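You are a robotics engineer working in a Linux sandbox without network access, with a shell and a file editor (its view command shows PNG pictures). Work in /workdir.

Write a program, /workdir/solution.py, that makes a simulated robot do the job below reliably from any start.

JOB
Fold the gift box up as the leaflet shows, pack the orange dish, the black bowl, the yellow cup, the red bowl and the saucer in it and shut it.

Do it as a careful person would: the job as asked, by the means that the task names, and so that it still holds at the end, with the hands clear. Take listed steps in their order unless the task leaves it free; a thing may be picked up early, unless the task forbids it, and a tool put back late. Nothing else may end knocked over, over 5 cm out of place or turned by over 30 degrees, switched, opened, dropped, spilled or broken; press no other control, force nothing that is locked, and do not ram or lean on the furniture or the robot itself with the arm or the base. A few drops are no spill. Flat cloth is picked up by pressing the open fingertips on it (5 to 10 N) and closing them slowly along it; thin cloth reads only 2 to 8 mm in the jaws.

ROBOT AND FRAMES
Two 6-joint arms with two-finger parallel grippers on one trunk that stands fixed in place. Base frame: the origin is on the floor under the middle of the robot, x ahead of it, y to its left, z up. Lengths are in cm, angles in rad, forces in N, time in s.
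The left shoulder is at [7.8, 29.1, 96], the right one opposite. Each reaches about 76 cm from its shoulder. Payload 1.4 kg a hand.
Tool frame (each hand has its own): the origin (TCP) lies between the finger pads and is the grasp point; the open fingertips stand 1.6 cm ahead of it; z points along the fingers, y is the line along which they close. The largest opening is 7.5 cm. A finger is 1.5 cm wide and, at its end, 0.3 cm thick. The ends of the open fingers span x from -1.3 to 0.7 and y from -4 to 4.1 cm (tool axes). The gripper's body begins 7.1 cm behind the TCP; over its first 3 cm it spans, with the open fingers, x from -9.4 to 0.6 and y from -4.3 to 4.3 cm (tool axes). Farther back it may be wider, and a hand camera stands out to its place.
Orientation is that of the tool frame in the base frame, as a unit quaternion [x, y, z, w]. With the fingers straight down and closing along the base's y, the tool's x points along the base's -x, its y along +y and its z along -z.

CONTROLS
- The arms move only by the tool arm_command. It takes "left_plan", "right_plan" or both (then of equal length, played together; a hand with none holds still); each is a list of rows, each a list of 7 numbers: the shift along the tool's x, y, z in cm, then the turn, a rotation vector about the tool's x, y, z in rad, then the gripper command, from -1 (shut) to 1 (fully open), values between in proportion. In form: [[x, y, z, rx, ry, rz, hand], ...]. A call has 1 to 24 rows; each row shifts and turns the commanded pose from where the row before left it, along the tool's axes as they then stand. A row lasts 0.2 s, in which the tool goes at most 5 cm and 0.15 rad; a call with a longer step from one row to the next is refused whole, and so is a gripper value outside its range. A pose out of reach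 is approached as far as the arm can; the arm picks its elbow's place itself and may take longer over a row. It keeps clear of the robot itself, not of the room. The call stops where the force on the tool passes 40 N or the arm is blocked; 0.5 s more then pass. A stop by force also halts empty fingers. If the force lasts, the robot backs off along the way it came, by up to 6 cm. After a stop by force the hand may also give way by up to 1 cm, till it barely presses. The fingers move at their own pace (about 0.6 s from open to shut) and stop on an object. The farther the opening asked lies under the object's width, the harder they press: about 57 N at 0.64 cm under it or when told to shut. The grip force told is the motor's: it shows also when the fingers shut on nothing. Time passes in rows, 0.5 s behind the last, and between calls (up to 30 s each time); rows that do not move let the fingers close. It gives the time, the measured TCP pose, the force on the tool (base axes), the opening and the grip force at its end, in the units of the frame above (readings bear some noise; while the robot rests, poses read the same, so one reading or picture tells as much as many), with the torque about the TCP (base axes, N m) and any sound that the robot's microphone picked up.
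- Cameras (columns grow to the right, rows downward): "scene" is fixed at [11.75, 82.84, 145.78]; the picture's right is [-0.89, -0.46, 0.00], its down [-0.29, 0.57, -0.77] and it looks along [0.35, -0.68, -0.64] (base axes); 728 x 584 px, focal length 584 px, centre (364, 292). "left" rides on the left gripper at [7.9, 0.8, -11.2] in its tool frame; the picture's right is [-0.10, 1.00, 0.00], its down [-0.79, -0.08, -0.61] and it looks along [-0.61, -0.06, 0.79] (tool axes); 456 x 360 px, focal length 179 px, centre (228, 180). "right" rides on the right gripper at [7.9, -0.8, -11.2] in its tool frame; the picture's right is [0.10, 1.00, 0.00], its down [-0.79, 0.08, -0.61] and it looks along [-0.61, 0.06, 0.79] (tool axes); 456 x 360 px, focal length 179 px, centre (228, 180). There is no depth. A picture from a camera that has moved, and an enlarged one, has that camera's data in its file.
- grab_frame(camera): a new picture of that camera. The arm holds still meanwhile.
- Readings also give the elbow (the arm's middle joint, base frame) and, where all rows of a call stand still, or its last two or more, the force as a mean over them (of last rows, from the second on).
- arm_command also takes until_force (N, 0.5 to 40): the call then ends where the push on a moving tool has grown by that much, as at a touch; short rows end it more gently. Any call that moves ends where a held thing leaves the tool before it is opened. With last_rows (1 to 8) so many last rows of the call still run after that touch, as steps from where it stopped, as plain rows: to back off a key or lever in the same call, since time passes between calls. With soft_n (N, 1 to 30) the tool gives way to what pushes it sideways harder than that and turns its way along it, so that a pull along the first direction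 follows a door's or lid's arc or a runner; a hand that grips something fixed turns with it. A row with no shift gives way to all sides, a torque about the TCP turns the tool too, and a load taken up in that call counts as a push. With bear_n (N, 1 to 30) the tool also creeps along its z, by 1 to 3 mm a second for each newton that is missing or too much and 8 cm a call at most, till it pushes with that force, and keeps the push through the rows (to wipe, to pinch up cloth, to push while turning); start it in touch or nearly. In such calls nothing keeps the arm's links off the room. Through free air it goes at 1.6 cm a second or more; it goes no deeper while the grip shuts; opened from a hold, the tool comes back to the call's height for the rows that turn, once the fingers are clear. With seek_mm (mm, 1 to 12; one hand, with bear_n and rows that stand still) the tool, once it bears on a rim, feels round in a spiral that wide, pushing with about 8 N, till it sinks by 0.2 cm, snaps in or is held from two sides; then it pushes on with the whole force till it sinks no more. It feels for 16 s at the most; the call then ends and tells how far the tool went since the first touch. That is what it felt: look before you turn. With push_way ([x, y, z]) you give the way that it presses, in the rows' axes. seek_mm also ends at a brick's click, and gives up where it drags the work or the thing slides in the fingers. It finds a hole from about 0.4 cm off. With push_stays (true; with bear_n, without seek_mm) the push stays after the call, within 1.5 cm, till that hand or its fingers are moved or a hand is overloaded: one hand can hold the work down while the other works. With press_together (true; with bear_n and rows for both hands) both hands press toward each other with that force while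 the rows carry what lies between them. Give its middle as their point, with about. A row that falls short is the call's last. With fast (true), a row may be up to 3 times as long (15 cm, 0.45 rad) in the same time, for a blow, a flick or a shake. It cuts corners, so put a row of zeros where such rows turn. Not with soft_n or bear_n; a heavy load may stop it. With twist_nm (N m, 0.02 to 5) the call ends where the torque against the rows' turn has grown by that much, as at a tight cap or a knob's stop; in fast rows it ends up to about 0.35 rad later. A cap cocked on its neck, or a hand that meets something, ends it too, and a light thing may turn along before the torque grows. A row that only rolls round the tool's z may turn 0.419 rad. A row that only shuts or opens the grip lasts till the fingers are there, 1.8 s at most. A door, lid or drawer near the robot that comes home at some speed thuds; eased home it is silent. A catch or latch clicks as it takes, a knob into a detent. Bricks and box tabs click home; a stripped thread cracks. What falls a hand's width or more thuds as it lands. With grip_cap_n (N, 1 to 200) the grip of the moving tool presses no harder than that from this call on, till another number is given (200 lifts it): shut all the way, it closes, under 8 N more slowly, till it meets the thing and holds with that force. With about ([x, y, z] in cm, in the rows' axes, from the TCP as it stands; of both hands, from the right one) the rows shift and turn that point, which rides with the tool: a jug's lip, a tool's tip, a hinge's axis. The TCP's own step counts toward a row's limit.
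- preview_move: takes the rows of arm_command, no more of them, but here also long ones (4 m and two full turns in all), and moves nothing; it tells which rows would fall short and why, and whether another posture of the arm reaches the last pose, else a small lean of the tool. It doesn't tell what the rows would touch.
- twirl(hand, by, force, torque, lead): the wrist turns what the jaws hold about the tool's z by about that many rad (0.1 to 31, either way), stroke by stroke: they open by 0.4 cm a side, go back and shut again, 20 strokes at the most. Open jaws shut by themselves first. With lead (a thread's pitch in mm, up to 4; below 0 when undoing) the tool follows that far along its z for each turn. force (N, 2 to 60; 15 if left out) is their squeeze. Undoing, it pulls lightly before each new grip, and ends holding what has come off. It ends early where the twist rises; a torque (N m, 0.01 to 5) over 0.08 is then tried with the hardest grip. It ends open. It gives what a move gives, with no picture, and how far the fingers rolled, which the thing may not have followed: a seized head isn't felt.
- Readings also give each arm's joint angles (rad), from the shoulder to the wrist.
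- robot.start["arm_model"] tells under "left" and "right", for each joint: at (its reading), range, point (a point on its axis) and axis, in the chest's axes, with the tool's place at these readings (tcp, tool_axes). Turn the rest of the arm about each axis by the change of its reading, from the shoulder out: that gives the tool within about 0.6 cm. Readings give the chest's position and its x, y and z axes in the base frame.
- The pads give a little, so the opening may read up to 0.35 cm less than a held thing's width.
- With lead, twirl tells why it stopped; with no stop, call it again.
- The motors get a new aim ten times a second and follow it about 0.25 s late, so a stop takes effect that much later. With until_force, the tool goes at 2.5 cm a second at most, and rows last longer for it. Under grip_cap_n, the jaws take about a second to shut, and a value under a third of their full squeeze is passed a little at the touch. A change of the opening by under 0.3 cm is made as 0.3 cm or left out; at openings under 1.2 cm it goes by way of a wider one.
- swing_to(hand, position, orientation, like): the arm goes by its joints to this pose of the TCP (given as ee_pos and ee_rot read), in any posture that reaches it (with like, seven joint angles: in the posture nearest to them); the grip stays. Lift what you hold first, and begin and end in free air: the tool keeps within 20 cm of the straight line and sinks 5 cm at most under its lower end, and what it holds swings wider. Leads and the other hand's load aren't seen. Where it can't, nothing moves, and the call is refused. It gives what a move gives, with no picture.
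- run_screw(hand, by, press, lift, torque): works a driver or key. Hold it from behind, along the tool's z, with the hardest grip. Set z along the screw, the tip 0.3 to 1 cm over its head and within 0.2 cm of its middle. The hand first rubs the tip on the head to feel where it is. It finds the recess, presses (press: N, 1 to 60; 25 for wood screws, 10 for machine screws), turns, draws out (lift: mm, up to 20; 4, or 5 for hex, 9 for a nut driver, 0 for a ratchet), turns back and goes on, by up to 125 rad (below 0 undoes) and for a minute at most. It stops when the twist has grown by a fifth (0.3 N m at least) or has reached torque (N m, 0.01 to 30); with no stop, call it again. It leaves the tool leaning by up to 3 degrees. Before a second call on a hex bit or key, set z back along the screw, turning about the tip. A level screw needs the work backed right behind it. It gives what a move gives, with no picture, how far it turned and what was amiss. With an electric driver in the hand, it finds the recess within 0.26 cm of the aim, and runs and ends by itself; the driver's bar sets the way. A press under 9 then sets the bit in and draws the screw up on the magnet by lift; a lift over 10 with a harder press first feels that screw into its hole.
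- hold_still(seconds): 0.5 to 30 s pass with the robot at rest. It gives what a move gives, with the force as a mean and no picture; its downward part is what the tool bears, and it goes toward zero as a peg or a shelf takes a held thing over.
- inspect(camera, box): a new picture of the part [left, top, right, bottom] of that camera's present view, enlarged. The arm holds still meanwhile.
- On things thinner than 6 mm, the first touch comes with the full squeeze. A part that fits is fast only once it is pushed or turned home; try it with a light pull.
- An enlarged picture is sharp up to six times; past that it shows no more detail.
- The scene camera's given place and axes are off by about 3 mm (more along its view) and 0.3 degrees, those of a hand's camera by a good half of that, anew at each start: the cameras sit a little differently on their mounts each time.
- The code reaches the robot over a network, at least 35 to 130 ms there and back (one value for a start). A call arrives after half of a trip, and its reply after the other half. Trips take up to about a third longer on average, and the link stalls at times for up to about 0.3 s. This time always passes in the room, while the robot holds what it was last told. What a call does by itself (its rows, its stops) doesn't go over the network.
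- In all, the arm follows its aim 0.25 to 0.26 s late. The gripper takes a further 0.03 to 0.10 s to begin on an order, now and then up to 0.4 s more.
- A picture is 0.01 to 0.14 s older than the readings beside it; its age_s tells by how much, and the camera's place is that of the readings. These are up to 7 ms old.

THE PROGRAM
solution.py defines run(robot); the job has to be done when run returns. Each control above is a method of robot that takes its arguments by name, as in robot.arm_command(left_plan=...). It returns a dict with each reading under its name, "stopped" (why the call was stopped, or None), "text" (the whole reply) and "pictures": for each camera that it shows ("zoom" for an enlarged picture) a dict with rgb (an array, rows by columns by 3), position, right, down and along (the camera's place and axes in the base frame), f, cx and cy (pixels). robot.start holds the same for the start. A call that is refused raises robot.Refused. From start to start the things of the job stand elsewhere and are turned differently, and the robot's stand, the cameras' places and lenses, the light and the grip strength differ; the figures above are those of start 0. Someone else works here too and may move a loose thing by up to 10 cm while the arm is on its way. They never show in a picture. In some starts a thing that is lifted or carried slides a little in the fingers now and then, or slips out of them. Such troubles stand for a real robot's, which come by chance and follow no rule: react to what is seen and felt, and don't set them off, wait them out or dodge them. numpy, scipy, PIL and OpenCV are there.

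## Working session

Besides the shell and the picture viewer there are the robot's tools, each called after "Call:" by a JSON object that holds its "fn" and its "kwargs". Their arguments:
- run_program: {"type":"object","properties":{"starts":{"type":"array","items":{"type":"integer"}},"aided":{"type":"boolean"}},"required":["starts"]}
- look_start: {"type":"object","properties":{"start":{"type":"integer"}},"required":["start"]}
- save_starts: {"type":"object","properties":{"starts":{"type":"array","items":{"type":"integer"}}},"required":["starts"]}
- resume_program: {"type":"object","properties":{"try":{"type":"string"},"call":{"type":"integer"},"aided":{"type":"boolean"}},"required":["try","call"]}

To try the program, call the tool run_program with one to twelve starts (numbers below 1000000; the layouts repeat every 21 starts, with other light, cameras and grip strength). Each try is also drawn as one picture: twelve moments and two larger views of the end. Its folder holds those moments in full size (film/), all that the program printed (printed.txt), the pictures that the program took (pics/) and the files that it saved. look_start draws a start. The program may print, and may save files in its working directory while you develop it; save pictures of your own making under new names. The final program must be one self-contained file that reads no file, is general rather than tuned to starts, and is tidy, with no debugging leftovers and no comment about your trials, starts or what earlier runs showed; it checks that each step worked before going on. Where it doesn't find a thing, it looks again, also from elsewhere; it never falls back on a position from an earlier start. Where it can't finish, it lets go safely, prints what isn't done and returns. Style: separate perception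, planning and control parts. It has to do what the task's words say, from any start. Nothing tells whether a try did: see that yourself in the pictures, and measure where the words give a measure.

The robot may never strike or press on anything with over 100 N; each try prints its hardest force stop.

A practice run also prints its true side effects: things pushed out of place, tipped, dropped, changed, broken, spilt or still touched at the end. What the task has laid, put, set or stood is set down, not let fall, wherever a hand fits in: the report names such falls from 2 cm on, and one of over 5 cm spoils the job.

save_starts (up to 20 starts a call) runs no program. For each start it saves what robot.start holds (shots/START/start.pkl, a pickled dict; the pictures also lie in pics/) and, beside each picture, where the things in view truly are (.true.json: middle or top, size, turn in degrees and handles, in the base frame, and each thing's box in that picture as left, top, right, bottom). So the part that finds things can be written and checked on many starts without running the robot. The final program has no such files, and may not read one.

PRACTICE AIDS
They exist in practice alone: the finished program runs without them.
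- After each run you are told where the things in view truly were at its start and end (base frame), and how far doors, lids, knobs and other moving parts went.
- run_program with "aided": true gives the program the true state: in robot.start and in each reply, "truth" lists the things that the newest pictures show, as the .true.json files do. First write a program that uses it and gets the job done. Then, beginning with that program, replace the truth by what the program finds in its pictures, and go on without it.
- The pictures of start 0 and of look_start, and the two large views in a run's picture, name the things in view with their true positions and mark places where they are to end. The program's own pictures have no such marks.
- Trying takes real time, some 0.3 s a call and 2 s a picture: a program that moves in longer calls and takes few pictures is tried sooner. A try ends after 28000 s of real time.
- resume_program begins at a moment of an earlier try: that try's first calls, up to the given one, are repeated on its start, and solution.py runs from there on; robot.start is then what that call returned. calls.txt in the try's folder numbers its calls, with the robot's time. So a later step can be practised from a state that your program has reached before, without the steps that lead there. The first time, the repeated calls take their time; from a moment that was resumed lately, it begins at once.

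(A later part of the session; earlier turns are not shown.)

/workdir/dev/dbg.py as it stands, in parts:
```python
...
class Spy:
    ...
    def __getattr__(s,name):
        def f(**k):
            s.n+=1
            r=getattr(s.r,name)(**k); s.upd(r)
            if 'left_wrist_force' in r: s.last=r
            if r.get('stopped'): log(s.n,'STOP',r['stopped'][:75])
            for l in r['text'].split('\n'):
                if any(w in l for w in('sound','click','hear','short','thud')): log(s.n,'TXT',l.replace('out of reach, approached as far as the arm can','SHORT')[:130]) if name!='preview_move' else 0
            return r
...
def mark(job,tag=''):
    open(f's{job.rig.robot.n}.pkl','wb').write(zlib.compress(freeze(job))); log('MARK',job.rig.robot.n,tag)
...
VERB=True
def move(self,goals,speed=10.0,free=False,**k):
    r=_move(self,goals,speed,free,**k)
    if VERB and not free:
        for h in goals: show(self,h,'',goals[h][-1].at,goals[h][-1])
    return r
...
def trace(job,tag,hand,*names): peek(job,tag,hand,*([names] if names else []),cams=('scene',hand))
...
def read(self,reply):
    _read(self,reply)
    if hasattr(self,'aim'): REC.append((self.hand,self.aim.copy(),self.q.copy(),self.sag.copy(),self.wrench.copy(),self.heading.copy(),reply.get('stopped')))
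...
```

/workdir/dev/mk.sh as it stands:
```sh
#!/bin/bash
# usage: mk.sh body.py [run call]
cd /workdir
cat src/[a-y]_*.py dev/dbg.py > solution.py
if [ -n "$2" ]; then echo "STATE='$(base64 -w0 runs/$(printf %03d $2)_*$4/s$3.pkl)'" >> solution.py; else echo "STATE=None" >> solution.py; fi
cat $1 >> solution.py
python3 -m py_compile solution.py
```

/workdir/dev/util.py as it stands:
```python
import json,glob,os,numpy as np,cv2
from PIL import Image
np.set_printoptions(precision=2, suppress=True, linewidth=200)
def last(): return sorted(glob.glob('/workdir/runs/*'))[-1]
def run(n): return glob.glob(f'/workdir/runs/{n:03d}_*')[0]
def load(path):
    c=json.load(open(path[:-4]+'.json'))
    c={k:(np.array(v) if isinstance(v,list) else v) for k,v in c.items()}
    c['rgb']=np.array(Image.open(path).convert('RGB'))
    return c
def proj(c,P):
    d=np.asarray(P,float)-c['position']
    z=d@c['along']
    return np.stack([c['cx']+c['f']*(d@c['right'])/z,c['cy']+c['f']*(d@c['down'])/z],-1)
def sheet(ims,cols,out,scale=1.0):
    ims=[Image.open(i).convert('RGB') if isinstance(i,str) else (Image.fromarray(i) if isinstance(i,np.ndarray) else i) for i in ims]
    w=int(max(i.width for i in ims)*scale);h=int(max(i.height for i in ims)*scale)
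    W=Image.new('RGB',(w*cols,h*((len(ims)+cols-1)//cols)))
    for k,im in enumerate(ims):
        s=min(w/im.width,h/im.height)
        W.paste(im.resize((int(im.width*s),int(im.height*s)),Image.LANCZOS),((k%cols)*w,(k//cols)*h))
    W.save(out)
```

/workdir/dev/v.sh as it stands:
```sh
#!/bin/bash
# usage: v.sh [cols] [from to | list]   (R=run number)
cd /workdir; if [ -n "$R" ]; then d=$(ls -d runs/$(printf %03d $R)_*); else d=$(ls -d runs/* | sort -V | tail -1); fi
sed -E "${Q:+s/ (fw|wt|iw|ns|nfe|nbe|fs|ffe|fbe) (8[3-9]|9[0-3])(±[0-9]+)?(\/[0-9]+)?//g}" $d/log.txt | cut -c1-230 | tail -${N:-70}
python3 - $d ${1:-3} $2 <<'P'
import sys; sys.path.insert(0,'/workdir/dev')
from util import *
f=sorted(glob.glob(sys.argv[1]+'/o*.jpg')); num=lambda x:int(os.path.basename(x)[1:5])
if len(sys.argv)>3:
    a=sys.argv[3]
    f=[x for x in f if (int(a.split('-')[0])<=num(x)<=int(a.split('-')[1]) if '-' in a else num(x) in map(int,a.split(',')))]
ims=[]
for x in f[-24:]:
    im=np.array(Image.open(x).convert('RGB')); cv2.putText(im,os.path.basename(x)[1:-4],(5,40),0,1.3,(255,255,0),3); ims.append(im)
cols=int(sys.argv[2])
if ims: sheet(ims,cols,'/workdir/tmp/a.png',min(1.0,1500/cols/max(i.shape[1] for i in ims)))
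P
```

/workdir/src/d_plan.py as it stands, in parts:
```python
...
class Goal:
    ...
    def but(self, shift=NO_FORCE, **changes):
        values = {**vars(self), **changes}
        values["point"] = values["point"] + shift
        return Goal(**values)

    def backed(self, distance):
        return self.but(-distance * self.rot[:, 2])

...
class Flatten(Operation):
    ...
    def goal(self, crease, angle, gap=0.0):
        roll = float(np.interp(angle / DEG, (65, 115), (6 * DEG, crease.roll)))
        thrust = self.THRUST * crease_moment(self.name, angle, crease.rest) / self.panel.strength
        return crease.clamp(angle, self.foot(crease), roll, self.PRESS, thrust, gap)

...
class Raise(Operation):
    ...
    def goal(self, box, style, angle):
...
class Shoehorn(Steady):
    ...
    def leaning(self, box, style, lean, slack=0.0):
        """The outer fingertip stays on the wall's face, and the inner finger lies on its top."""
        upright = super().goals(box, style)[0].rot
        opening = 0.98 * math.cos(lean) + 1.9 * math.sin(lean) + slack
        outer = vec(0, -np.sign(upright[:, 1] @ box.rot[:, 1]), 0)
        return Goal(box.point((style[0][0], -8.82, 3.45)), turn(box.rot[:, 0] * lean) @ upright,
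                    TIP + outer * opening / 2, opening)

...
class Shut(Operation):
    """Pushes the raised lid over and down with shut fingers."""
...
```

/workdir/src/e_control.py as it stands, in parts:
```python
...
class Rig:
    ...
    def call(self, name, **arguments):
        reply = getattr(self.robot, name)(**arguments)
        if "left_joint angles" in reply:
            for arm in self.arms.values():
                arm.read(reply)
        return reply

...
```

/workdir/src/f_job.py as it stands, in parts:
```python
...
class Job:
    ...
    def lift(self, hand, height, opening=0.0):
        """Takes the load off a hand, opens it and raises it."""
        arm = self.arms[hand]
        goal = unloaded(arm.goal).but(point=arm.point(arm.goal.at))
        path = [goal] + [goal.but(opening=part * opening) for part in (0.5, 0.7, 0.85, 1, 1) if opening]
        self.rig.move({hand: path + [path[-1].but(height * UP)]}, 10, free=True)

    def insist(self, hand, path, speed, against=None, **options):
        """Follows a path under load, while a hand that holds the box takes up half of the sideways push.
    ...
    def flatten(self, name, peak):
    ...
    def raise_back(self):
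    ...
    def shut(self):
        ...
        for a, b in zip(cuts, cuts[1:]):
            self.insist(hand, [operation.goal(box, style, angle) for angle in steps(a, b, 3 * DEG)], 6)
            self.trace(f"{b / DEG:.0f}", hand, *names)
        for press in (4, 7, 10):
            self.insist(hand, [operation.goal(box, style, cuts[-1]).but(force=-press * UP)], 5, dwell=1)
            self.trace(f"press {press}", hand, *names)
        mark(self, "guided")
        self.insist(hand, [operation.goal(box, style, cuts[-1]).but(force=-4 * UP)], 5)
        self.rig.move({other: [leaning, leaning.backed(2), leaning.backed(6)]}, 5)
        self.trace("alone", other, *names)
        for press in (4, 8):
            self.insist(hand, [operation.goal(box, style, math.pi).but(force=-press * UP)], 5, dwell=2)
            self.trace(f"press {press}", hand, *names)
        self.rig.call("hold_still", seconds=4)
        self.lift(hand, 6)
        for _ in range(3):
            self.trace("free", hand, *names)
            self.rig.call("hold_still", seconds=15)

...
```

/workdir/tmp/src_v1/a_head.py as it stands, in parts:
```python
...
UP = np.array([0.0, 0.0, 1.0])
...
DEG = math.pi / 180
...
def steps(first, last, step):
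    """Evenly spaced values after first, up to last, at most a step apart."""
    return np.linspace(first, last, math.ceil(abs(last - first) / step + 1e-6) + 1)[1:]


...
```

View /workdir/tmp/a.png

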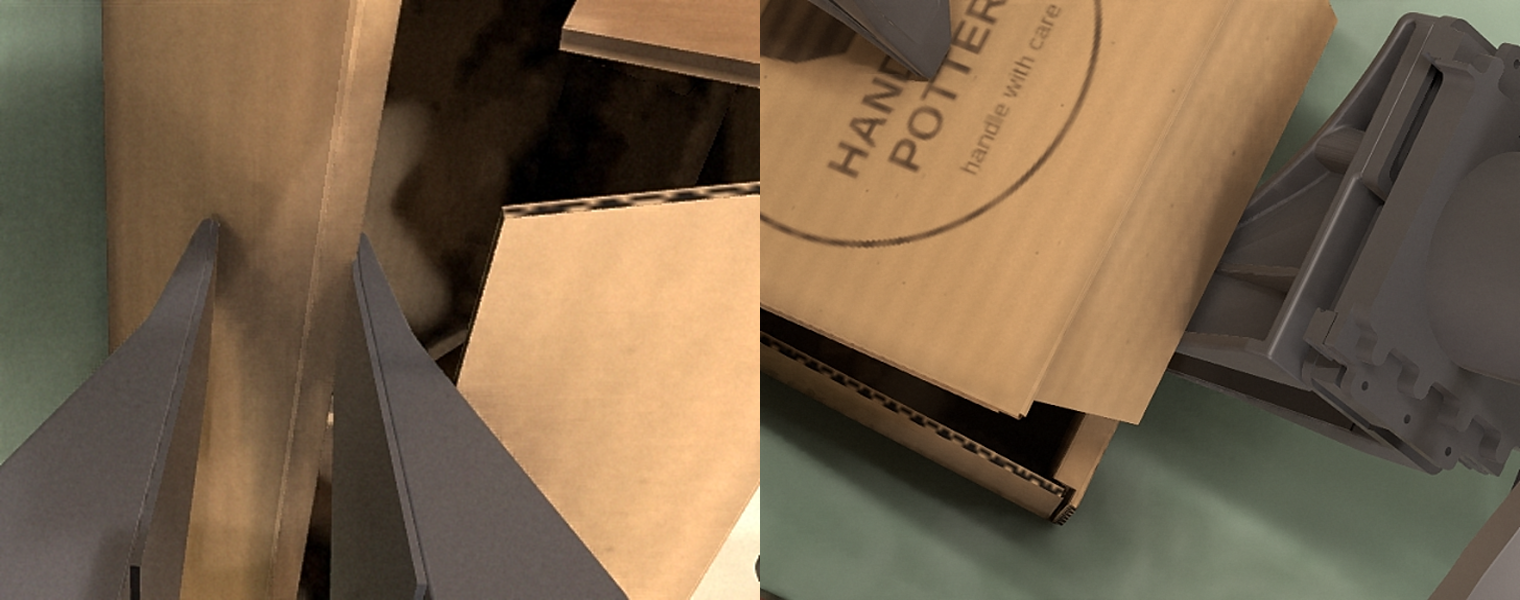

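```bash
cd /workdir && sed -i "s/r\['stopped'\]\[:75\]/r['stopped'][:160]/" dev/dbg.py && python3 - <<'P'
s=open('src/f_job.py').read()
s=s.replace("self.rig.move({other: [leaning, leaning.backed(2), leaning.backed(6)]}, 5)","self.insist(other, [leaning.but(opening=2.5), leaning.but(opening=2.5).backed(2), leaning.but(opening=2.5).backed(7)], 5)")
s=s.replace("""        self.lift(hand, 6)
        for _ in range(3):""","""        self.lift(hand, 10)
        for _ in range(3):""")
open('src/f_job.py','w').write(s)
P
cat > tmp/e27.py <<'P'
CHEAT=True; VERB=False
def main(job):
    job.flatten('flap',RAD(144)); mark(job,'flap')
    job.raise_back(); mark(job,'back')
    job.shut()
P
dev/mk.sh tmp/e27.py 58 498
```

```text
(no output)
```

Call:
{"fn": "resume_program", "kwargs": {"try": "058_start10", "call": 498, "aided": true}}

```text
start 10: the program ran to its end; ended at 1013 s after 102 calls; force stops 0; side effects: market lid is still touched; picture: runs/060_start10/film.png
truly, at the start (base frame, cm): gift box middle [40.1, -16.2, 74.1], turned 5.0 degrees; orange dish middle [41.8, -42.2, 74.9], turned -41.0 degrees; gift box inside top [40.1, -16.0, 74.3], turned 5.0 degrees; black bowl middle [30.1, -39.9, 75.0], turned -173.0 degrees; yellow cup middle [54.6, -53.0, 75.1], turned 9.0 degrees; red bowl middle [59.4, 13.5, 75.0], turned -95.0 degrees; saucer middle [48.7, 35.3, 74.8], turned -85.0 degrees; gift box lid flap middle [37.4, 15.9, 74.1], turned to 0.0 degrees (shut 90.0, open 0.0); gift box left front ear middle [30.4, -28.3, 74.1], turned to -0.0 degrees (shut 90.0, open 0.0); gift box left lid wing middle [28.6, 5.2, 74.1], turned to 0.0 degrees (shut 90.0, open 0.0); gift box lid middle [38.3, 5.7, 74.1], turned to 0.0 degrees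 (shut 90.0, open 0.0); gift box inner wall middle [41.5, -33.1, 74.1], turned to -0.0 degrees (shut 90.0, open 0.0); gift box right lid wing middle [47.9, 6.8, 74.1], turned to 0.0 degrees (shut 90.0, open 0.0); gift box wall top middle [41.3, -30.3, 74.1], turned to -0.0 degrees (shut 90.0, open 0.0); gift box front wall middle [41.0, -27.4, 74.1], turned to -0.0 degrees (shut 90.0, open 0.0)
truly, at the end (base frame, cm): gift box middle [36.4, -18.5, 74.1], turned -5.0 degrees; orange dish middle [41.8, -42.2, 74.9], turned -41.0 degrees; gift box inside top [36.4, -18.3, 74.3], turned -5.0 degrees; black bowl middle [30.1, -39.9, 75.0], turned -173.0 degrees; yellow cup middle [54.6, -53.0, 75.1], turned 9.0 degrees; red bowl middle [59.4, 13.5, 75.0], turned -95.0 degrees; saucer middle [48.7, 35.3, 74.8], turned -85.0 degrees; gift box lid flap middle [36.1, -21.5, 92.1], turned to 17.0 degrees (shut 90.0, open 0.0); gift box lid middle [36.8, -14.1, 85.1], turned to 56.9 degrees (shut 90.0, open 0.0); gift box wall top middle [35.7, -26.8, 79.3], turned to 87.0 degrees (shut 90.0, open 0.0); gift box front wall middle [35.6, -27.1, 76.7], turned to 89.4 degrees (shut 90.0, open 0.0); gift box left front ear middle [30.5, -26.3, 76.7], turned to 89.6 degrees (shut 90.0, open 0.0); gift box inner wall middle [35.7, -26.4, 76.8], turned to 92.1 degrees (shut 90.0, open 0.0); gift box left lid wing middle [29.2, -15.1, 84.0], turned to 98.5 degrees (shut 90.0, open 0.0); gift box right lid wing middle [44.0, -16.5, 84.0], turned to 98.3 degrees (shut 90.0, open 0.0); gift box left side middle [28.3, -17.7, 76.7], turned to 90.4 degrees (shut 90.0, open 0.0)
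truly, parts that move: gift box lid flap turns from 90 (shut) to 0 (open) degrees: 0 at the start, 0 to 137.7 on the way, 17 at the end; gift box left front ear turns from 90 (shut) to 0 (open) degrees: -0 at the start, -0 to 89.9 on the way, 89.6 at the end; gift box left lid wing turns from 90 (shut) to 0 (open) degrees: 0 at the start, 0 to 98.7 on the way, 98.5 at the end; gift box lid turns from 90 (shut) to 0 (open) degrees: 0 at the start, -0.6 to 89.5 on the way, 56.9 at the end; gift box inner wall turns from 90 (shut) to 0 (open) degrees: -0 at the start, -0 to 92.1 on the way, 92.1 at the end; gift box right lid wing turns from 90 (shut) to 0 (open) degrees: 0 at the start, 0 to 98.7 on the way, 98.3 at the end; gift box wall top turns from 90 (shut) to 0 (open) degrees: -0 at the start, -0 to 90.1 on the way, 87 at the end; gift box front wall turns from 90 (shut) to 0 (open) degrees: -0 at the start, -0 to 90.5 on the way, 89.4 at the end
```

```bash
cd /workdir && Q=1 dev/v.sh 4 | tail -60
```

```text
 choose Flatten flap ('left', [0.0, -1.0, -0.35, 0.49], None) 0.6s
500 t854 look sh0.85/110/4 box 37.0,-16.0,-4/36.8,-16.3,-4 flap 71/75 nw 96/99 Fw 95/99
  505 t859 landed flap 74 [36.8, -16.3, 74.1] -4.0 0 S0 o7.22 [-0.2 25.5  0.2] [-0.  25.4  0.6] [ -1.   1. -15.]
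  508 t862 closed flap 100 [36.8, -16.0, 74.2] -4.0 0 S0 o4.95 [-0.2 25.5  0.3] [-0.  25.4  0.6] [ -0.  -2. -15.]
  511 t864 closed flap 117 [36.8, -16.0, 74.2] -4.0 0 S0 o3.88 [-0.2 25.5  0.4] [-0.  25.4  0.6] [ -0.  -3. -16.]
  514 t866 closed flap 138 [36.8, -16.0, 74.2] -4.0 0 S0 o2.89 [-0.2 25.7  0.4] [-0.  25.4  0.6] [ -0.  -3. -16.]
  518 t875 free flap 81 [36.8, -16.0, 74.2] -4.0 0 S0 o6.94 [-1.8 24.6  6.1] [-1.7 24.2  6.1] [-1. -0.  3.]
519 t875 look sh0.92/128/2 box 36.9,-15.8,-4/36.8,-16.0,-4 flap 77/81 nw 96/99 Fw 95/99
MARK 519 flap
 choose Lift back wall ('left', [0.0, -1.0, -0.7], (array([-4. , -8.3]), array([0., 0., 0.]), 180)) 0.6s
522 t883 look sh0.89/118/3 box 36.9,-15.9,-4/36.8,-16.0,-4 flap 77 nw 96/99 Fw 95
526 t891 look sh0.92/136/6 box 36.9,-15.9,-4/36.8,-16.1,-4 flap 77/81 nw 96/99 Fw 95/99
  531 t896 gripped lid -0 flap 77 [36.8, -16.1, 74.2] -4.0 0 S19 o0.26 [ 0.1 30.7  2.2] [-0.  30.5  2.2] [ 3. -2. -5.]
  534 t901 lifted lid 14 flap 78 [36.7, -16.1, 74.3] -3.0 1 S19 o0.26 [ 0.1 21.3 18.4] [-0.  20.9 18.3] [-1. -2.  1.]
  538 t911 free lid -0 flap 81 [36.7, -16.1, 74.1] -4.0 0 S0 o2.40 [-3.8 28.2 13.8] [-3.9 28.1 13.7] [-2. -0.  2.]
539 t911 look sh0.89/139/4 box 36.9,-15.8,-3/36.7,-16.1,-4 bw 13 flap 77±6/81 nw 96/99 Fw 95/99
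MARK 540 back
 choose Shut lid ('left', [0.0, -1.0, 0.0, -0.79], (array([-3.5, -8.3]), array([0., 0., 0.]), 180)) 1.7s
543 t922 look sh0.90/124/3 box 36.8,-15.9,-3/36.7,-16.1,-4 bw 14/14 flap 77±6 nw 96/99 Fw 95
547 t928 look sh0.89/148/4 box 36.8,-15.9,-4/36.7,-16.1,-4 bw 13 flap 79±3/81 nw 96/99 Fw 95/99
  552 t938 upright lid 26 nw 99 Fw 99 flap 81 [36.7, -16.1, 74.2] -4.0 0 S43 o0.00 [-0.6  3.1 16.1] [ 0.   2.8 16.9] [ 0. -0.  1.]
MARK 552 upright
  555 t941 leaning bw 90 lid 25 nw 99 Fw 98 flap 81 [36.6, -16.5, 74.4] -5.0 1 S13 o1.96 [-3.6 -9.3  3. ] [-3.5 -8.8  3.5] [ 1.  1. -2.]
  558 t943 135 bw 90 lid 43 nw 99 Fw 98 flap 81 [36.6, -16.5, 74.4] -5.0 2 S43 o0.00 [-0.7  0.2 13.6] [-0.   0.4 13.9] [0. 1. 0.]
  561 t945 150 bw 90 lid 61 nw 99 Fw 98 flap 81 [36.6, -16.5, 74.4] -5.0 2 S43 o0.00 [-0.6 -0.7 10.3] [ 0.  -0.6 10.9] [ 0.  1. -0.]
  564 t946 158 bw 90 lid 68 nw 99 Fw 98 flap 81 [36.6, -16.5, 74.4] -5.0 2 S42 o0.00 [-0.6 -1.   9.2] [-0.  -1.3  9.6] [ 1. -1. -1.]
  567 t948 165 bw 90 lid 68 nw 98 Fw 98 flap 81 [36.7, -16.6, 74.4] -5.0 2 S43 o0.00 [-0.5 -1.2  9.1] [ 0.  -1.7  8.3] [ 1. -3. -2.]
  570 t949 172 bw 90 lid 69 nw 98 Fw 98 flap 85 [36.7, -16.8, 74.3] -5.0 1 S43 o0.00 [-0.3 -1.4  8.8] [ 0. -2.  7.] [ 2. -6. -5.]
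  573 t950 press 4 bw 90 lid 69 nw 98 Fw 98 flap 85 [36.8, -16.9, 74.2] -5.0 1 S43 o0.00 [-0.3 -1.4  8.8] [ 0. -2.  7.] [ 1. -6. -8.]
  576 t952 press 7 bw 90 lid 69 nw 98 Fw 98 flap 84 [36.7, -16.9, 74.1] -5.0 0 S43 o0.00 [-0.3 -1.4  8.7] [ 0. -2.  7.] [  1.  -6. -11.]
  579 t953 press 10 bw 90 lid 69 nw 98 Fw 98 flap 84 [36.7, -16.9, 74.1] -5.0 0 S43 o0.00 [-0.3 -1.5  8.8] [ 0. -2.  7.] [  1.  -5. -14.]
MARK 579 guided
  583 t957 alone bw 89 lid 90 nw 98 Fw 98 flap 14 [36.8, -16.9, 74.1] -6.0 0 S0 o2.53 [ -3.8 -14.4   7.7] [ -3.5 -14.    8.1] [1. 0. 2.]
  586 t958 press 4 bw 90 lid 88 nw 98 flap 8 [36.8, -17.2, 74.1] -6.0 0 S43 o0.00 [-0.2 -1.8  5.7] [ 0.  -2.1  5.5] [ 1. -2. -5.]
  589 t959 press 8 bw 90 lid 88 nw 98 flap 4 [36.8, -17.2, 74.1] -6.0 0 S43 o0.00 [-0.2 -1.9  5.7] [ 0.  -2.1  5.5] [ 0. -2. -9.]
  593 t966 free bw 77 lid 57 nw 98 flap 17 [36.4, -18.4, 74.1] -5.0 0 S42 o0.00 [-0.7 -1.6 14.8] [-0.2 -1.9 15.7] [-0. -0. -0.]
  596 t982 free bw 76 lid 57 nw 98 flap 17 [36.4, -18.4, 74.1] -5.0 0 S43 o0.00 [-0.7 -1.7 15. ] [-0.2 -1.9 15.7] [-0.  0.  0.]
  599 t998 free bw 76 lid 57 nw 98 flap 17 [36.4, -18.4, 74.1] -5.0 0 S43 o0.00 [-0.7 -1.8 15.2] [-0.2 -1.9 15.7] [0. 0. 0.]
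```

```bash
cd /workdir && cat > tmp/e28.py <<'P'
CHEAT=True; VERB=False
def main(job):
    op=Shut(); box=job.box; hand,other='left','right'; style=(0.0,-1,0.0,-45*DEG); holding=op.holding
    names = ("back wall", "lid", "near wing", "far wing", "flap")
    job.insist(hand,[op.goal(box,style,157*DEG).but(force=-2*UP)],4,dwell=1); job.trace('eased',hand,*names)
    for a,b in ((48,40),(40,32),(32,24)):
        job.insist(other,[holding.leaning(box,job.hold_style,l*DEG,0.1).but(force=-2*UP) for l in steps(a,b,4)],4,dwell=1); job.trace(f'lean {b}',other,*names)
    for a in (162,166,170):
        job.insist(hand,[op.goal(box,style,a*DEG).but(force=-3*UP)],4,dwell=1); job.trace(f'{a}',hand,*names)
    mark(job,'in')
    path=[holding.leaning(box,job.hold_style,l*DEG,0.4) for l in steps(24,45,7)]
    job.insist(other,path+[path[-1].backed(2),path[-1].backed(7)],5); job.trace('alone',other,*names)
    for press in (4, 8):
        job.insist(hand, [op.goal(box, style, math.pi).but(force=-press * UP)], 5, dwell=2)
        job.trace(f"press {press}", hand, *names)
    job.rig.call("hold_still", seconds=4)
    job.lift(hand, 15)
    for _ in range(3):
        job.trace("free", hand, *names)
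        job.rig.call("hold_still", seconds=20)
P
dev/mk.sh tmp/e28.py 58 559
```

```text
(no output)
```

Call:
{"fn": "resume_program", "kwargs": {"try": "058_start10", "call": 559, "aided": true}}

```text
start 10: the program ran to its end; ended at 1017 s after 41 calls; force stops 0; side effects: none; picture: runs/061_start10/film.png
truly, at the start (base frame, cm): gift box middle [40.1, -16.2, 74.1], turned 5.0 degrees; orange dish middle [41.8, -42.2, 74.9], turned -41.0 degrees; gift box inside top [40.1, -16.0, 74.3], turned 5.0 degrees; black bowl middle [30.1, -39.9, 75.0], turned -173.0 degrees; yellow cup middle [54.6, -53.0, 75.1], turned 9.0 degrees; red bowl middle [59.4, 13.5, 75.0], turned -95.0 degrees; saucer middle [48.7, 35.3, 74.8], turned -85.0 degrees; gift box lid flap middle [37.4, 15.9, 74.1], turned to 0.0 degrees (shut 90.0, open 0.0); gift box left front ear middle [30.4, -28.3, 74.1], turned to -0.0 degrees (shut 90.0, open 0.0); gift box left lid wing middle [28.6, 5.2, 74.1], turned to 0.0 degrees (shut 90.0, open 0.0); gift box lid middle [38.3, 5.7, 74.1], turned to 0.0 degrees (shut 90.0, open 0.0); gift box inner wall middle [41.5, -33.1, 74.1], turned to -0.0 degrees (shut 90.0, open 0.0); gift box right lid wing middle [47.9, 6.8, 74.1], turned to 0.0 degrees (shut 90.0, open 0.0); gift box wall top middle [41.3, -30.3, 74.1], turned to -0.0 degrees (shut 90.0, open 0.0); gift box front wall middle [41.0, -27.4, 74.1], turned to -0.0 degrees (shut 90.0, open 0.0)
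truly, at the end (base frame, cm): gift box middle [36.4, -16.7, 74.1], turned -5.0 degrees; orange dish middle [41.8, -42.2, 74.9], turned -41.0 degrees; gift box inside top [36.4, -16.5, 74.3], turned -5.0 degrees; black bowl middle [30.1, -39.9, 75.0], turned -173.0 degrees; yellow cup middle [54.6, -53.0, 75.1], turned 9.0 degrees; red bowl middle [59.4, 13.5, 75.0], turned -95.0 degrees; saucer middle [48.7, 35.3, 74.8], turned -85.0 degrees; gift box wall top middle [35.6, -25.0, 79.3], turned to 86.7 degrees (shut 90.0, open 0.0); gift box front wall middle [35.6, -25.4, 76.7], turned to 89.4 degrees (shut 90.0, open 0.0); gift box lid flap middle [35.7, -24.2, 77.3], turned to 87.6 degrees (shut 90.0, open 0.0); gift box left front ear middle [30.5, -24.6, 76.7], turned to 89.6 degrees (shut 90.0, open 0.0); gift box inner wall middle [35.7, -24.7, 76.8], turned to 92.5 degrees (shut 90.0, open 0.0); gift box lid middle [36.4, -16.0, 79.3], turned to 92.0 degrees (shut 90.0, open 0.0); gift box left lid wing middle [29.0, -15.7, 77.4], turned to 98.5 degrees (shut 90.0, open 0.0); gift box left side middle [28.3, -16.0, 76.7], turned to 90.4 degrees (shut 90.0, open 0.0); gift box right side middle [44.5, -17.4, 76.7], turned to 89.6 degrees (shut 90.0, open 0.0)
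truly, parts that move: gift box lid flap turns from 90 (shut) to 0 (open) degrees: 0 at the start, 0 to 104.4 on the way, 87.6 at the end; gift box left front ear turns from 90 (shut) to 0 (open) degrees: -0 at the start, -0 to 89.6 on the way, 89.6 at the end; gift box left lid wing turns from 90 (shut) to 0 (open) degrees: 0 at the start, 0 to 98.6 on the way, 98.5 at the end; gift box lid turns from 90 (shut) to 0 (open) degrees: 0 at the start, 0 to 92 on the way, 92 at the end; gift box inner wall turns from 90 (shut) to 0 (open) degrees: -0 at the start, -0 to 92.5 on the way, 92.5 at the end; gift box right lid wing turns from 90 (shut) to 0 (open) degrees: 0 at the start, 0 to 0 on the way, 0 at the end; gift box wall top turns from 90 (shut) to 0 (open) degrees: -0 at the start, -0 to 86.8 on the way, 86.7 at the end; gift box front wall turns from 90 (shut) to 0 (open) degrees: -0 at the start, -0 to 89.5 on the way, 89.4 at the end
```

```bash
cd /workdir && Q=1 dev/v.sh 4 | tail -60
```

```text
  562 t933 eased bw 87 lid 72 nw 99 flap 70 [36.6, -17.1, 74.1] -4.0 0 S0 o0.02 [-0.2 -1.2  9.2] [ 0.  -1.2  9.7] [ 0. -2. -5.]
  565 t935 lean 40 bw 86 lid 70 nw 99 flap 77 [36.6, -17.1, 74.1] -4.0 0 S0 o2.01 [-3.5 -9.8  3.2] [-3.5 -8.8  3.5] [ 1.  2. -1.]
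  568 t937 lean 32 bw 87 lid 70 nw 99 flap 90 [36.6, -17.0, 74.1] -4.0 0 S0 o1.82 [-3.7 -9.6  3.6] [-3.5 -8.8  3.5] [ 1.  2. -2.]
  571 t939 lean 24 bw 88 lid 70 nw 99 flap 96 [36.7, -16.8, 74.1] -4.0 0 S0 o1.67 [-3.7 -9.3  3.7] [-3.5 -8.8  3.5] [ 0.  2. -4.]
  574 t940 162 bw 89 lid 70 nw 98 flap 96 [36.7, -16.8, 74.1] -4.0 0 S0 o0.02 [-0.3 -1.1  9.1] [ 0.  -1.5  8.9] [ 1. -2. -4.]
  577 t941 166 bw 90 lid 78 nw 98 flap 104 [36.7, -16.7, 74.1] -4.0 0 S0 o0.03 [-0.2 -1.5  7.5] [-0.  -1.8  8.1] [ 0. -1. -4.]
  580 t942 170 bw 90 lid 84 nw 98 flap 104 [36.6, -16.7, 74.1] -5.0 0 S0 o0.03 [-0.2 -1.5  6.7] [-0.  -1.9  7.4] [ 0. -1. -4.]
MARK 580 in
  583 t945 alone bw 90 lid 85 nw 98 flap 94 [36.6, -16.7, 74.1] -5.0 0 S0 o2.45 [ -4.  -13.5   9.1] [ -3.5 -13.8   8.4] [ 1. -1. -0.]
  586 t947 press 4 bw 90 lid 92 nw 98 flap 88 [36.5, -16.7, 74.1] -5.0 0 S0 o0.02 [-0.4 -1.6  5.2] [ 0.  -2.1  5.5] [ 1. -2. -5.]
  589 t948 press 8 bw 90 lid 92 nw 98 flap 88 [36.5, -16.7, 74.1] -5.0 0 S0 o0.00 [-0.4 -1.7  5.3] [ 0.  -2.1  5.5] [ 1. -1. -8.]
  593 t955 free bw 88 lid 92 nw 98 flap 88 [36.4, -16.7, 74.1] -5.0 0 S0 o0.03 [-0.8 -1.6 19.4] [-0.4 -1.7 20.3] [-0. -0. -0.]
  596 t976 free lid 92 nw 98 flap 88 [36.4, -16.7, 74.1] -5.0 0 S0 o0.03 [-0.8 -1.7 19.7] [-0.4 -1.7 20.3] [-0.  0. -0.]
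  599 t996 free lid 92 nw 98 flap 88 [36.4, -16.7, 74.1] -5.0 0 S0 o0.03 [-0.8 -1.8 20. ] [-0.4 -1.7 20.3] [ 0.  0. -0.]
```

```bash
cd /workdir && cat dev/util.py dev/lib.py && python3 - <<'P'
import sys; sys.path.insert(0,'dev')
from util import *
ims=[]
for s in range(21):
    im=np.array(Image.open(glob.glob(f'shots/{s}/pics/*scene.png')[0]).convert('RGB')); cv2.putText(im,str(s),(5,50),0,2,(255,255,0),4); ims.append(im)
sheet(ims,5,'tmp/a.png',0.5)
P
cat src/c_see.py
```

```text
import json,glob,os,numpy as np,cv2
from PIL import Image
np.set_printoptions(precision=2, suppress=True, linewidth=200)
def last(): return sorted(glob.glob('/workdir/runs/*'))[-1]
def run(n): return glob.glob(f'/workdir/runs/{n:03d}_*')[0]
def load(path):
    c=json.load(open(path[:-4]+'.json'))
    c={k:(np.array(v) if isinstance(v,list) else v) for k,v in c.items()}
    c['rgb']=np.array(Image.open(path).convert('RGB'))
    return c
def proj(c,P):
    d=np.asarray(P,float)-c['position']
    z=d@c['along']
    return np.stack([c['cx']+c['f']*(d@c['right'])/z,c['cy']+c['f']*(d@c['down'])/z],-1)
def sheet(ims,cols,out,scale=1.0):
    ims=[Image.open(i).convert('RGB') if isinstance(i,str) else (Image.fromarray(i) if isinstance(i,np.ndarray) else i) for i in ims]
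    w=int(max(i.width for i in ims)*scale);h=int(max(i.height for i in ims)*scale)
    W=Image.new('RGB',(w*cols,h*((len(ims)+cols-1)//cols)))
    for k,im in enumerate(ims):
        s=min(w/im.width,h/im.height)
        W.paste(im.resize((int(im.width*s),int(im.height*s)),Image.LANCZOS),((k%cols)*w,(k//cols)*h))
    W.save(out)
import glob,json,pickle,sys,time
for f in sorted(glob.glob('/workdir/src/[a-y]_*.py')): exec(compile(open(f).read(),f,'exec'))
from PIL import Image
sys.path.insert(0,'/workdir/dev')
from util import sheet,last,run as rundir,load
np.set_printoptions(precision=2, suppress=True, linewidth=200)
D=math.degrees
def overlay(box,view,z=1.5):
    im=cv2.resize(view.rgb,None,fx=z,fy=z,interpolation=cv2.INTER_CUBIC).copy()
    h=cv2.resize(view.hidden,None,fx=z,fy=z,interpolation=cv2.INTER_NEAREST)
    im[h>0]=im[h>0]*0.6+vec(0,0,70)
    index,points,across,miss,w=match_rims(box,view,3)
    for p,m,ww in zip(view.project(points)[0],miss,w):
        cv2.circle(im,tuple(((p+.5)*z*4).astype(int).tolist()),5,(0,255,0) if ww>.2 and abs(m)<1.5 else (255,0,0),-1,cv2.LINE_AA,2)
    return im
class R0:
    def __init__(s,n):
        s.start=pickle.load(open(f'/workdir/shots/{n}/start.pkl','rb'))
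        s.truth={t['name']:t for c in('left','right','scene') for t in (lambda j:j if isinstance(j,list) else j['things'])(json.load(open(f'/workdir/shots/{n}/pics/000_{c}.true.json')))}

# ======================================================================================
# Perception
# ======================================================================================

def rim_samples(spacing=0.6):
    """Points on the panels' rims: panel, place, outward normal, and the crease they lie on."""
    rows = []
    loops = [(name, panel.outline, 1) for name, panel in PANELS.items()]
    loops += [("floor", np.array(slot), -1) for slot in SLOTS]
    for name, outline, sense in loops:
        for a, b in zip(outline, np.roll(outline, -1, 0)):
            length = np.linalg.norm(b - a)
            count = int(length / spacing)
            normal = vec(b[1] - a[1], a[0] - b[0]) / length
            if inside(outline, ((a + b) / 2 + 0.02 * normal)[None])[0] == (sense > 0):
                normal = -normal
            for i in range(count):
                point = a + (b - a) * (i + 0.5) / count
                beyond = (point + 0.05 * normal)[None]
                crease = 0
                for other, panel in PANELS.items():
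                    if other != name and sense > 0 and inside(panel.outline, beyond)[0]:
                        crease = max(NAMES.index(other), NAMES.index(name))
                rows.append((NAMES.index(name), *point, 0, *normal, 0, crease))
    rows = np.array(rows)
    return rows[:, 0].astype(int), rows[:, 1:4], rows[:, 4:7], rows[:, 7].astype(int)


RIM_PANEL, RIM_POINT, RIM_NORMAL, RIM_CREASE = rim_samples()


def carried_by(name):
    """Indices of a panel and of all that hang on it."""
    group = [name]
    for other, panel in PANELS.items():
        if panel.parent in group:
            group.append(other)
    return [NAMES.index(n) for n in group]


CARRIED = {name: np.isin(np.arange(len(NAMES)), carried_by(name)) for name in NAMES}
CARD_CHROMA = vec(0.27, -0.38)      # log(R / G) and log(B / G) of brown card in white light


class View:
    """A picture with its camera, whose pose is corrected by a small twist about a pivot."""

    def __init__(self, picture, pivot, twist_per_state):
        self.rgb = np.asarray(picture["rgb"])
        self.log = np.log(cv2.GaussianBlur(self.rgb.astype(np.float32), (0, 0), 0.7) + 6)
        self.given_at = np.array(picture["position"], float)
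        self.given_rot = axes(picture["along"], picture["right"])
        self.f = float(picture["f"])
        self.centre = vec(picture["cx"], picture["cy"]) - 0.5
        self.pivot = pivot
        self.twist_per_state = twist_per_state
        self.hidden = np.zeros(self.rgb.shape[:2], np.uint8)
        self.card = CARD_CHROMA

    def correct(self, state):
        twist = self.twist_per_state @ state
        spin = turn(twist[3:])
        self.rot = spin @ self.given_rot
        self.moved_pivot = self.pivot + twist[:3]
        self.at = self.moved_pivot + spin @ (self.given_at - self.pivot)

    def project(self, points):
        """Pixels and depths of points."""
        local = (np.asarray(points, float) - self.at) @ self.rot
        depth = local[..., 2]
        return self.centre + self.f * local[..., :2] / np.maximum(depth, 0.5)[..., None], depth

    def on_level(self, pixels, height):
        """Where the rays of pixels meet a level plane."""
        flat = (np.asarray(pixels, float) - self.centre) / self.f
        rays = np.concatenate([flat, np.ones_like(flat[..., :1])], -1) @ self.rot.T
        return self.at + rays * ((height - self.at[2]) / np.minimum(rays[..., 2:], -1e-3))

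    def hide(self, hull, grow):
        """Marks what a convex body covers."""
        pixels, depth = self.project(hull)
        if depth.min() > 1.0:
            outline = cv2.convexHull(np.clip(pixels, -5000, 5000).astype(np.int32))
            cv2.fillConvexPoly(self.hidden, outline, 1)
            cv2.polylines(self.hidden, [outline], True, 1, max(1, int(2 * grow * self.f / depth.mean())))

    def shows(self, points, border=3):
        pixels, depth = self.project(points)
        height, width = self.hidden.shape
        column, row = np.round(pixels).astype(int).T
        within = ((depth > 3) & (column >= border) & (column < width - border)
                  & (row >= border) & (row < height - border))
        return within & (self.hidden[row.clip(0, height - 1), column.clip(0, width - 1)] == 0)

    def sample(self, image, pixels):
        pixels = pixels.astype(np.float32)
        return cv2.remap(image, pixels[..., 0], pixels[..., 1], cv2.INTER_LINEAR,
                         borderMode=cv2.BORDER_REPLICATE)


def chroma(log):
    return np.stack([log[..., 0] - log[..., 1], log[..., 2] - log[..., 1]], -1)


def card_likeness(log, card):
    off = chroma(log) - card
    along = off @ unit(card)
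    across = off @ unit((card[1], -card[0]))
    return np.exp(-0.5 * ((along / 0.2) ** 2 + (across / 0.09) ** 2))


def rough_card_likeness(log):
    """The same for card under any light."""
    off = chroma(log) - CARD_CHROMA
    along, across = off @ unit(CARD_CHROMA), off @ unit((CARD_CHROMA[1], -CARD_CHROMA[0]))
    return np.exp(-0.5 * ((along / 0.2) ** 2 + (across / 0.11) ** 2))


def visible_rims(box, view, wanted=None):
    """The rim points on the faces that the camera sees: index, place and normal in the picture."""
    frames = box.frames()
    rots = np.array([frames[n][0] for n in NAMES])
    shifts = np.array([frames[n][1] for n in NAMES])
    folded = np.array([True] + [abs(box.angles[n]) > 0.6 for n in NAMES[1:]])
    keep = folded[RIM_CREASE] if wanted is None else folded[RIM_CREASE] & wanted[RIM_PANEL]
    index = np.flatnonzero(keep)
    rot = rots[RIM_PANEL[index]]
    points = np.einsum("nij,nj->ni", rot, RIM_POINT[index]) + shifts[RIM_PANEL[index]]
    normals = np.einsum("nij,nj->ni", rot, RIM_NORMAL[index])
    sight = view.at - points
    facing = np.einsum("ni,ni->n", sight, rot[:, :, 2]) / np.linalg.norm(sight, axis=1)
    points = points + np.sign(facing)[:, None] * rot[:, :, 2] * CARD / 2
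    concave = (RIM_CREASE[index] > 0) & (facing > 0)
    points = points - concave[:, None] * normals * CARD / 2
    good = view.shows(points) & (np.abs(facing) > 0.1)
    for k, name in enumerate(NAMES):
        eye = (view.at - shifts[k]) @ rots[k]
        spot = (points - 0.1 * normals - shifts[k]) @ rots[k]
        behind = good & (spot[:, 2] * np.sign(eye[2]) < -0.05) & (RIM_PANEL[index] != k)
        if behind.any():
            part = (spot[behind, 2] / (spot[behind, 2] - eye[2]))[:, None]
            good[behind] = ~inside(PANELS[name].outline, (spot[behind] * (1 - part) + eye * part)[:, :2])
    index, points, normals, rot = index[good], points[good], normals[good], rot[good]
    pixels = view.project(points)[0]
    along = view.project(points + 0.1 * np.cross(rot[:, :, 2], normals))[0] - pixels
    across = np.stack([along[:, 1], -along[:, 0]], 1) / (np.linalg.norm(along, axis=1)[:, None] + 1e-9)
    outward = view.project(points + 0.1 * normals)[0] - pixels
    across *= np.sign(np.einsum("ni,ni->n", across, outward))[:, None]
    return index, points, pixels, across


def edge_strength(view, pixels, across, reach):
    """How much each place on the normals looks like the end of a card face, within +-reach px."""
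    steps = np.arange(-reach - 3, reach + 4)
    line = pixels[:, None] + steps[None, :, None] * across[:, None]
    along = np.stack([across[:, 1], -across[:, 0]], 1)[:, None]
    log = sum(view.sample(view.log, line + k * along) for k in (-1.5, 0, 1.5)) / 3
    step = log[:, 4:-2] - log[:, 2:-4]
    contrast = np.abs(step.mean(2)) + np.linalg.norm(chroma(step), axis=2)
    strength = card_likeness(log[:, :-6], view.card) * contrast / (contrast + 0.25)
    return strength * (view.sample(view.hidden, line[:, 3:-3]) == 0)


def learn_card_colour(box, view):
    """Takes the card's colour in this picture from where the box should be."""
    _, _, pixels, across = visible_rims(box, view)
    if len(pixels) > 10:
        log = view.sample(view.log, pixels[:, None] - across[:, None] * vec(4, 9, 15)[:, None])
        log = log.reshape(-1, 3)
        colours = chroma(log)[np.linalg.norm(chroma(log) - CARD_CHROMA, axis=1) < 0.28]
        if len(colours) > 20:
            view.card = np.median(colours, 0)


def match_rims(box, view, reach, wanted=None):
    """Pairs rim points with edges in the picture: index, point, normal, miss (px) and weight."""
    index, points, pixels, across = visible_rims(box, view, wanted)
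    if len(index) == 0:
        return index, points, across, np.zeros(0), np.zeros(0)
    strength = edge_strength(view, pixels, across, reach + 1)
    middle = strength[:, 1:-1]
    peaks = middle * (middle >= strength[:, :-2]) * (middle >= strength[:, 2:])
    offsets = np.arange(-reach, reach + 1)
    best = (peaks * np.exp(-0.5 * (offsets / reach) ** 2)).argmax(1)
    rows = np.arange(len(index))
    low, top, high = (strength[rows, best + k] for k in range(3))
    miss = offsets[best] + np.clip(0.5 * (high - low) / (2 * top - low - high + 1e-6), -0.5, 0.5)
    weight = np.clip((peaks[rows, best] - 0.12) / 0.3, 0, 1) * np.where(RIM_CREASE[index] > 0, 0.3, 1)
    return index, points, across, miss, weight


def rim_support(box, view, wanted):
    """Evidence for a state of the box: rim points on edges count for it, the others against."""
    index, _, pixels, across = visible_rims(box, view, wanted)
    if len(index) == 0:
        return 0.0
    reach = int(np.clip(round(0.15 * view.f / np.linalg.norm(view.at - box.point(UP))), 1, 8))
    strength = edge_strength(view, pixels, across, reach).max(1)
    return float(((np.minimum(strength, 0.6) - 0.2) * np.where(RIM_CREASE[index], 0.3, 1)).sum())


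def silhouette_points(box, view):
    """Points that should look like card (+1), and points of the table round it that shouldn't (-1)."""
    card = card_points(box)[::4]
    grid = np.array(list(itertools.product(np.arange(-19, 19.1, 1.5), np.arange(-25, 40, 1.5), [0])))
    table = grid @ box.rot.T + box.point((0, 0, 0))
    table = table[cKDTree(card[:, :2]).query(table[:, :2])[0] < 5]
    free = np.ones(len(table), bool)
    for name, (rot, shift) in box.frames().items():
        eye, spot = (view.at - shift) @ rot, (table - shift) @ rot
        part = (spot[:, 2] / (spot[:, 2] - eye[2]))[:, None]
        free &= ~inside(PANELS[name].outline, (spot * (1 - part) + eye * part)[:, :2])
    return np.vstack([card, table[free]]), np.repeat([1.0, -1.0], [len(card), free.sum()])


def silhouette_scores(box, view, points, signs, likeness, changes):
    """How well the card's silhouette fits, for many twists of the camera with shifts of the box."""
    spins = Rotation.from_rotvec(changes[:, 3:6]).as_matrix()
    yaws = Rotation.from_rotvec(changes[:, 8:9] * UP).as_matrix()
    middle = box.point((0, 0, 0))
    centres = middle + changes[:, 6:9] * vec(1, 1, 0) - view.moved_pivot - changes[:, :3]
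    moved = ((points - middle) @ yaws.swapaxes(1, 2) + centres[:, None]) @ spins + view.moved_pivot
    pixels, depth = view.project(moved)
    values = cv2.remap(likeness, *pixels.astype(np.float32).transpose(2, 0, 1), cv2.INTER_NEAREST) * (depth > 3)
    return (values * signs + 0.5 * (values == 0)).sum(1)


class Fit:
    """An estimate from one picture, with the rim points that agree and its distance from the prior."""

    def __init__(self, mean, cov, matched, visible, surprise):
        self.mean, self.cov, self.matched, self.surprise = mean, cov, matched, surprise
        self.share = matched / (visible + 3)
        self.merit = matched - 2 * (visible - matched) - surprise


class Belief:
    """Joint estimate, with covariance, of the box and of the errors of arms and scene camera.

    An arm's part holds joint offsets (6), a shift (3), sag under its own weight (3), give under
    load (6) and a local remainder (6) that fades as the arm moves on.
    """

    ARM = {"left": slice(0, 24), "right": slice(24, 48)}
    SCENE = slice(48, 54)
    INDEX = {name: 54 + i for i, name in enumerate(["x", "y", "yaw"] + NAMES[1:])}
    LOCAL_SPREAD = np.repeat([0.13, 0.004], 3)

    def __init__(self):
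        arm = np.concatenate([[0.01] * 3, [0.05] * 3, [1.0] * 3, [0.02] * 3, [0.06] * 6, self.LOCAL_SPREAD])
        spread = np.concatenate([arm, arm, [0.35] * 3, [0.005] * 3, [5, 5, 0.3], [0.003] * 14])
        self.mean = np.zeros(len(spread))
        self.cov = np.diag(spread ** 2)
        for part in self.ARM.values():
            self.mean[part][12:18] = 0.1
            self.tie_shift_to_offsets(part)

    def tie_shift_to_offsets(self, part):
        """The readings place a downward tool to about a centimetre, whatever its turn's error."""
        hand = "left" if part.start == 0 else "right"
        q = inverse(hand, vec(40, 15 * HANDS[hand], TABLE + 8), np.diag([-1.0, 1, -1]))
        rows = self.arm_twist(hand, q, np.zeros(6))[:3]
        gain = self.cov @ rows.T @ np.linalg.inv(rows @ self.cov @ rows.T + 0.7 ** 2 * np.eye(3))
        self.cov = self.cov - gain @ rows @ self.cov

    def arm_twist(self, hand, q, strain):
        """The matrix that gives, from the state, the twist of the true tool from the read one."""
        tcp, rot, (shoulder, elbow, pitch, wrist) = arm_chain(hand, q)
        jac = jacobian(hand, q, tcp)
        out = rz(-HANDS[hand] * q[0])[:, 0]
        levers = vec((pitch + 0.5 * elbow - 1.5 * shoulder) @ out / 50 - 1, (pitch - elbow) @ out / 25 - 1,
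                     (wrist + 3 * rot[:, 2] - pitch) @ out / 10)
        matrix = np.zeros((6, len(self.mean)))
        matrix[:, self.ARM[hand]] = np.hstack([jac, np.eye(6, 3), jac[:, 1:4] * levers, -jac * strain, np.eye(6)])
        return matrix

    def arm_moved(self, hand, joint_change):
        local = np.arange(self.ARM[hand].stop - 6, self.ARM[hand].stop)
        keep = math.exp(-np.linalg.norm(joint_change * vec(2, 2, 2, 1, 1, 0.5)) / 1.0)
        self.mean[local] *= keep
        self.cov[local] *= keep
        self.cov[:, local] *= keep
        self.cov[local, local] += (1 - keep ** 2) * self.LOCAL_SPREAD ** 2

    @property
    def box(self):
        value = {name: float(self.mean[i]) for name, i in self.INDEX.items()}
        return Box(value.pop("x"), value.pop("y"), value.pop("yaw"), value)

    def spread(self, name):
        return math.sqrt(self.cov[self.INDEX[name], self.INDEX[name]])

    def expect(self, name, value, spread):
        """Starts a quantity anew from a guess."""
        i = self.INDEX[name]
        self.mean[i], self.cov[i], self.cov[:, i] = value, 0, 0
        self.cov[i, i] = spread ** 2

    def loosen(self, name, spread):
        self.cov[self.INDEX[name], self.INDEX[name]] += spread ** 2

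    def loosen_place(self, shift):
        for name, spread in (("x", shift), ("y", shift), ("yaw", shift / 12)):
            self.loosen(name, spread)

    def search(self, view, seed=0):
        """Moves the estimate to where the card's silhouette fits the picture, however far that is."""
        view.correct(self.mean)
        box, generator = self.box, np.random.default_rng(seed)
        points, signs = silhouette_points(box, view)
        likeness = np.tanh(2 * np.log(rough_card_likeness(view.log) / 0.25 + 1e-3)) * (view.hidden == 0)
        rows = np.vstack([view.twist_per_state, np.eye(len(self.mean))[[self.INDEX[k] for k in ("x", "y", "yaw")]]])
        prior = rows @ self.cov @ rows.T + 1e-10 * np.eye(9)
        root, mean, cov = np.linalg.cholesky(prior), np.zeros(9), 2.5 * np.eye(9)
        for count in (1200, 500, 400, 300, 300, 300, 300):
            draws = generator.multivariate_normal(mean, cov, count)
            scores = silhouette_scores(box, view, points, signs, likeness.astype(np.float32), draws @ root.T)
            best = draws[np.argsort(dot(draws, draws) - scores)[:35]]
            mean, cov = best.mean(0), 1.2 * np.cov(best.T) + 0.1 * cov
        self.mean = self.mean + self.cov @ rows.T @ np.linalg.solve(prior, root @ mean)

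    def rim_rows(self, box, view, span, wanted):
        """Linearised equations from a view, and the counts of matched and of visible rim points."""
        reach = int(np.clip(span * view.f / np.linalg.norm(view.at - box.point(UP)), 2, 40))
        index, points, across, miss, weight = match_rims(box, view, reach, wanted)
        pixels, depth = view.project(points)
        lateral = dot(across, pixels - view.centre)
        grad = np.column_stack([view.f * across, -lateral]) / depth[:, None] @ view.rot.T
        rows = np.hstack([-grad, np.cross(grad, points - view.moved_pivot)]) @ view.twist_per_state
        rows[:, self.INDEX["x"]], rows[:, self.INDEX["y"]] = grad[:, 0], grad[:, 1]
        rows[:, self.INDEX["yaw"]] = np.cross(points - box.point(UP), grad)[:, 2]
        frames = box.frames()
        for name in NAMES[1:]:
            rot, shift = frames[name]
            moment = np.cross(points - rot @ PANELS[name].hinge - shift, grad) @ (rot @ PANELS[name].axis)
            rows[:, self.INDEX[name]] = moment * CARRIED[name][RIM_PANEL[index]]
        noise = np.hypot(0.5, 0.06 * view.f / depth)
        cut = RIM_CREASE[index] == 0
        matched = cut & (weight > 0.3) & (np.abs(miss) < 2.5 * noise)
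        return rows / noise[:, None], miss / noise, weight, np.maximum(1, 0.3 * reach / noise), matched.sum(), cut.sum()

    def fit(self, view, prior, span, wanted=None):
        """Draws the model onto the edges that lie within span cm of it."""
        precision = np.linalg.inv(self.cov)
        spans = [span]
        while spans[-1] > 0.26:
            spans.append(max(0.25, spans[-1] * 0.75))
        for span in [spans[0]] + spans + [0.25]:
            view.correct(self.mean)
            rows, miss, weight, width, matched, visible = self.rim_rows(self.box, view, span, wanted)
            step = np.zeros(len(prior))
            for _ in range(3):
                trust = 0.25 * weight * np.minimum(width, 3) / (width ** 2 + (miss - rows @ step) ** 2)
                normal = (rows.T * trust) @ rows + precision
                step = np.linalg.solve(normal, (rows.T * trust) @ miss + precision @ (prior - self.mean))
            self.mean = self.mean + step
        view.correct(self.mean)
        cov = np.linalg.inv(normal)
        return Fit(self.mean, (cov + cov.T) / 2, matched, visible, (self.mean - prior) @ precision @ (self.mean - prior))

    def scan(self, view, name, known):
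        """Tries the angles of one crease and takes the best supported."""
        i, box = self.INDEX[name], self.box
        reach = 4 * self.spread(name)
        step = 0.22 / max(4.0, PANELS[name].length * (3 if name in ("back wall", "front wall") else 1))
        angles = np.arange(max(-0.1, self.mean[i] - reach), min(math.pi, self.mean[i] + reach), step)
        scores = [rim_support(box.copy(**{name: a}), view, CARRIED[name] & known)
                  - 0.5 * ((a - self.mean[i]) / self.spread(name)) ** 2 for a in angles]
        self.mean[i] = angles[int(np.argmax(scores))]

    def attempt(self, view, prior, span):
        """Fits the panels whose angles are known, then finds the others one by one."""
        unsure = [name for name in NAMES[1:] if self.spread(name) > 0.06]

        def known():
            return ~np.any([CARRIED[name] for name in unsure] + [np.zeros(len(NAMES), bool)], 0)

        view.correct(self.mean)
        learn_card_colour(self.box, view)
        fit = self.fit(view, prior, span, known())
        if not unsure:
            return fit
        while unsure:
            self.scan(view, unsure.pop(0), known())
        return self.fit(view, prior, 0.5)

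    def update(self, view, least_share=0.7):
        """Takes in a picture.  Where it doesn't show the box as believed, nothing changes."""
        prior, fits = self.mean.copy(), []
        for seed in range(4):
            self.mean = prior.copy()
            if seed:
                self.search(view, seed)
            fits.append(self.attempt(view, prior, (0.8, 0.8, 1.3, 0.5)[seed]))
            if fits[-1].share > 0.88 and fits[-1].surprise < 25 and (seed or fits[-1].matched > 120):
                break
        best = self.last_fit = max(fits, key=lambda fit: fit.merit)
        good = best.matched >= 30 and best.share >= least_share and best.surprise < 80
        self.mean, self.cov = (best.mean, best.cov) if good else (prior, self.cov)
        view.correct(self.mean)
        return good
```

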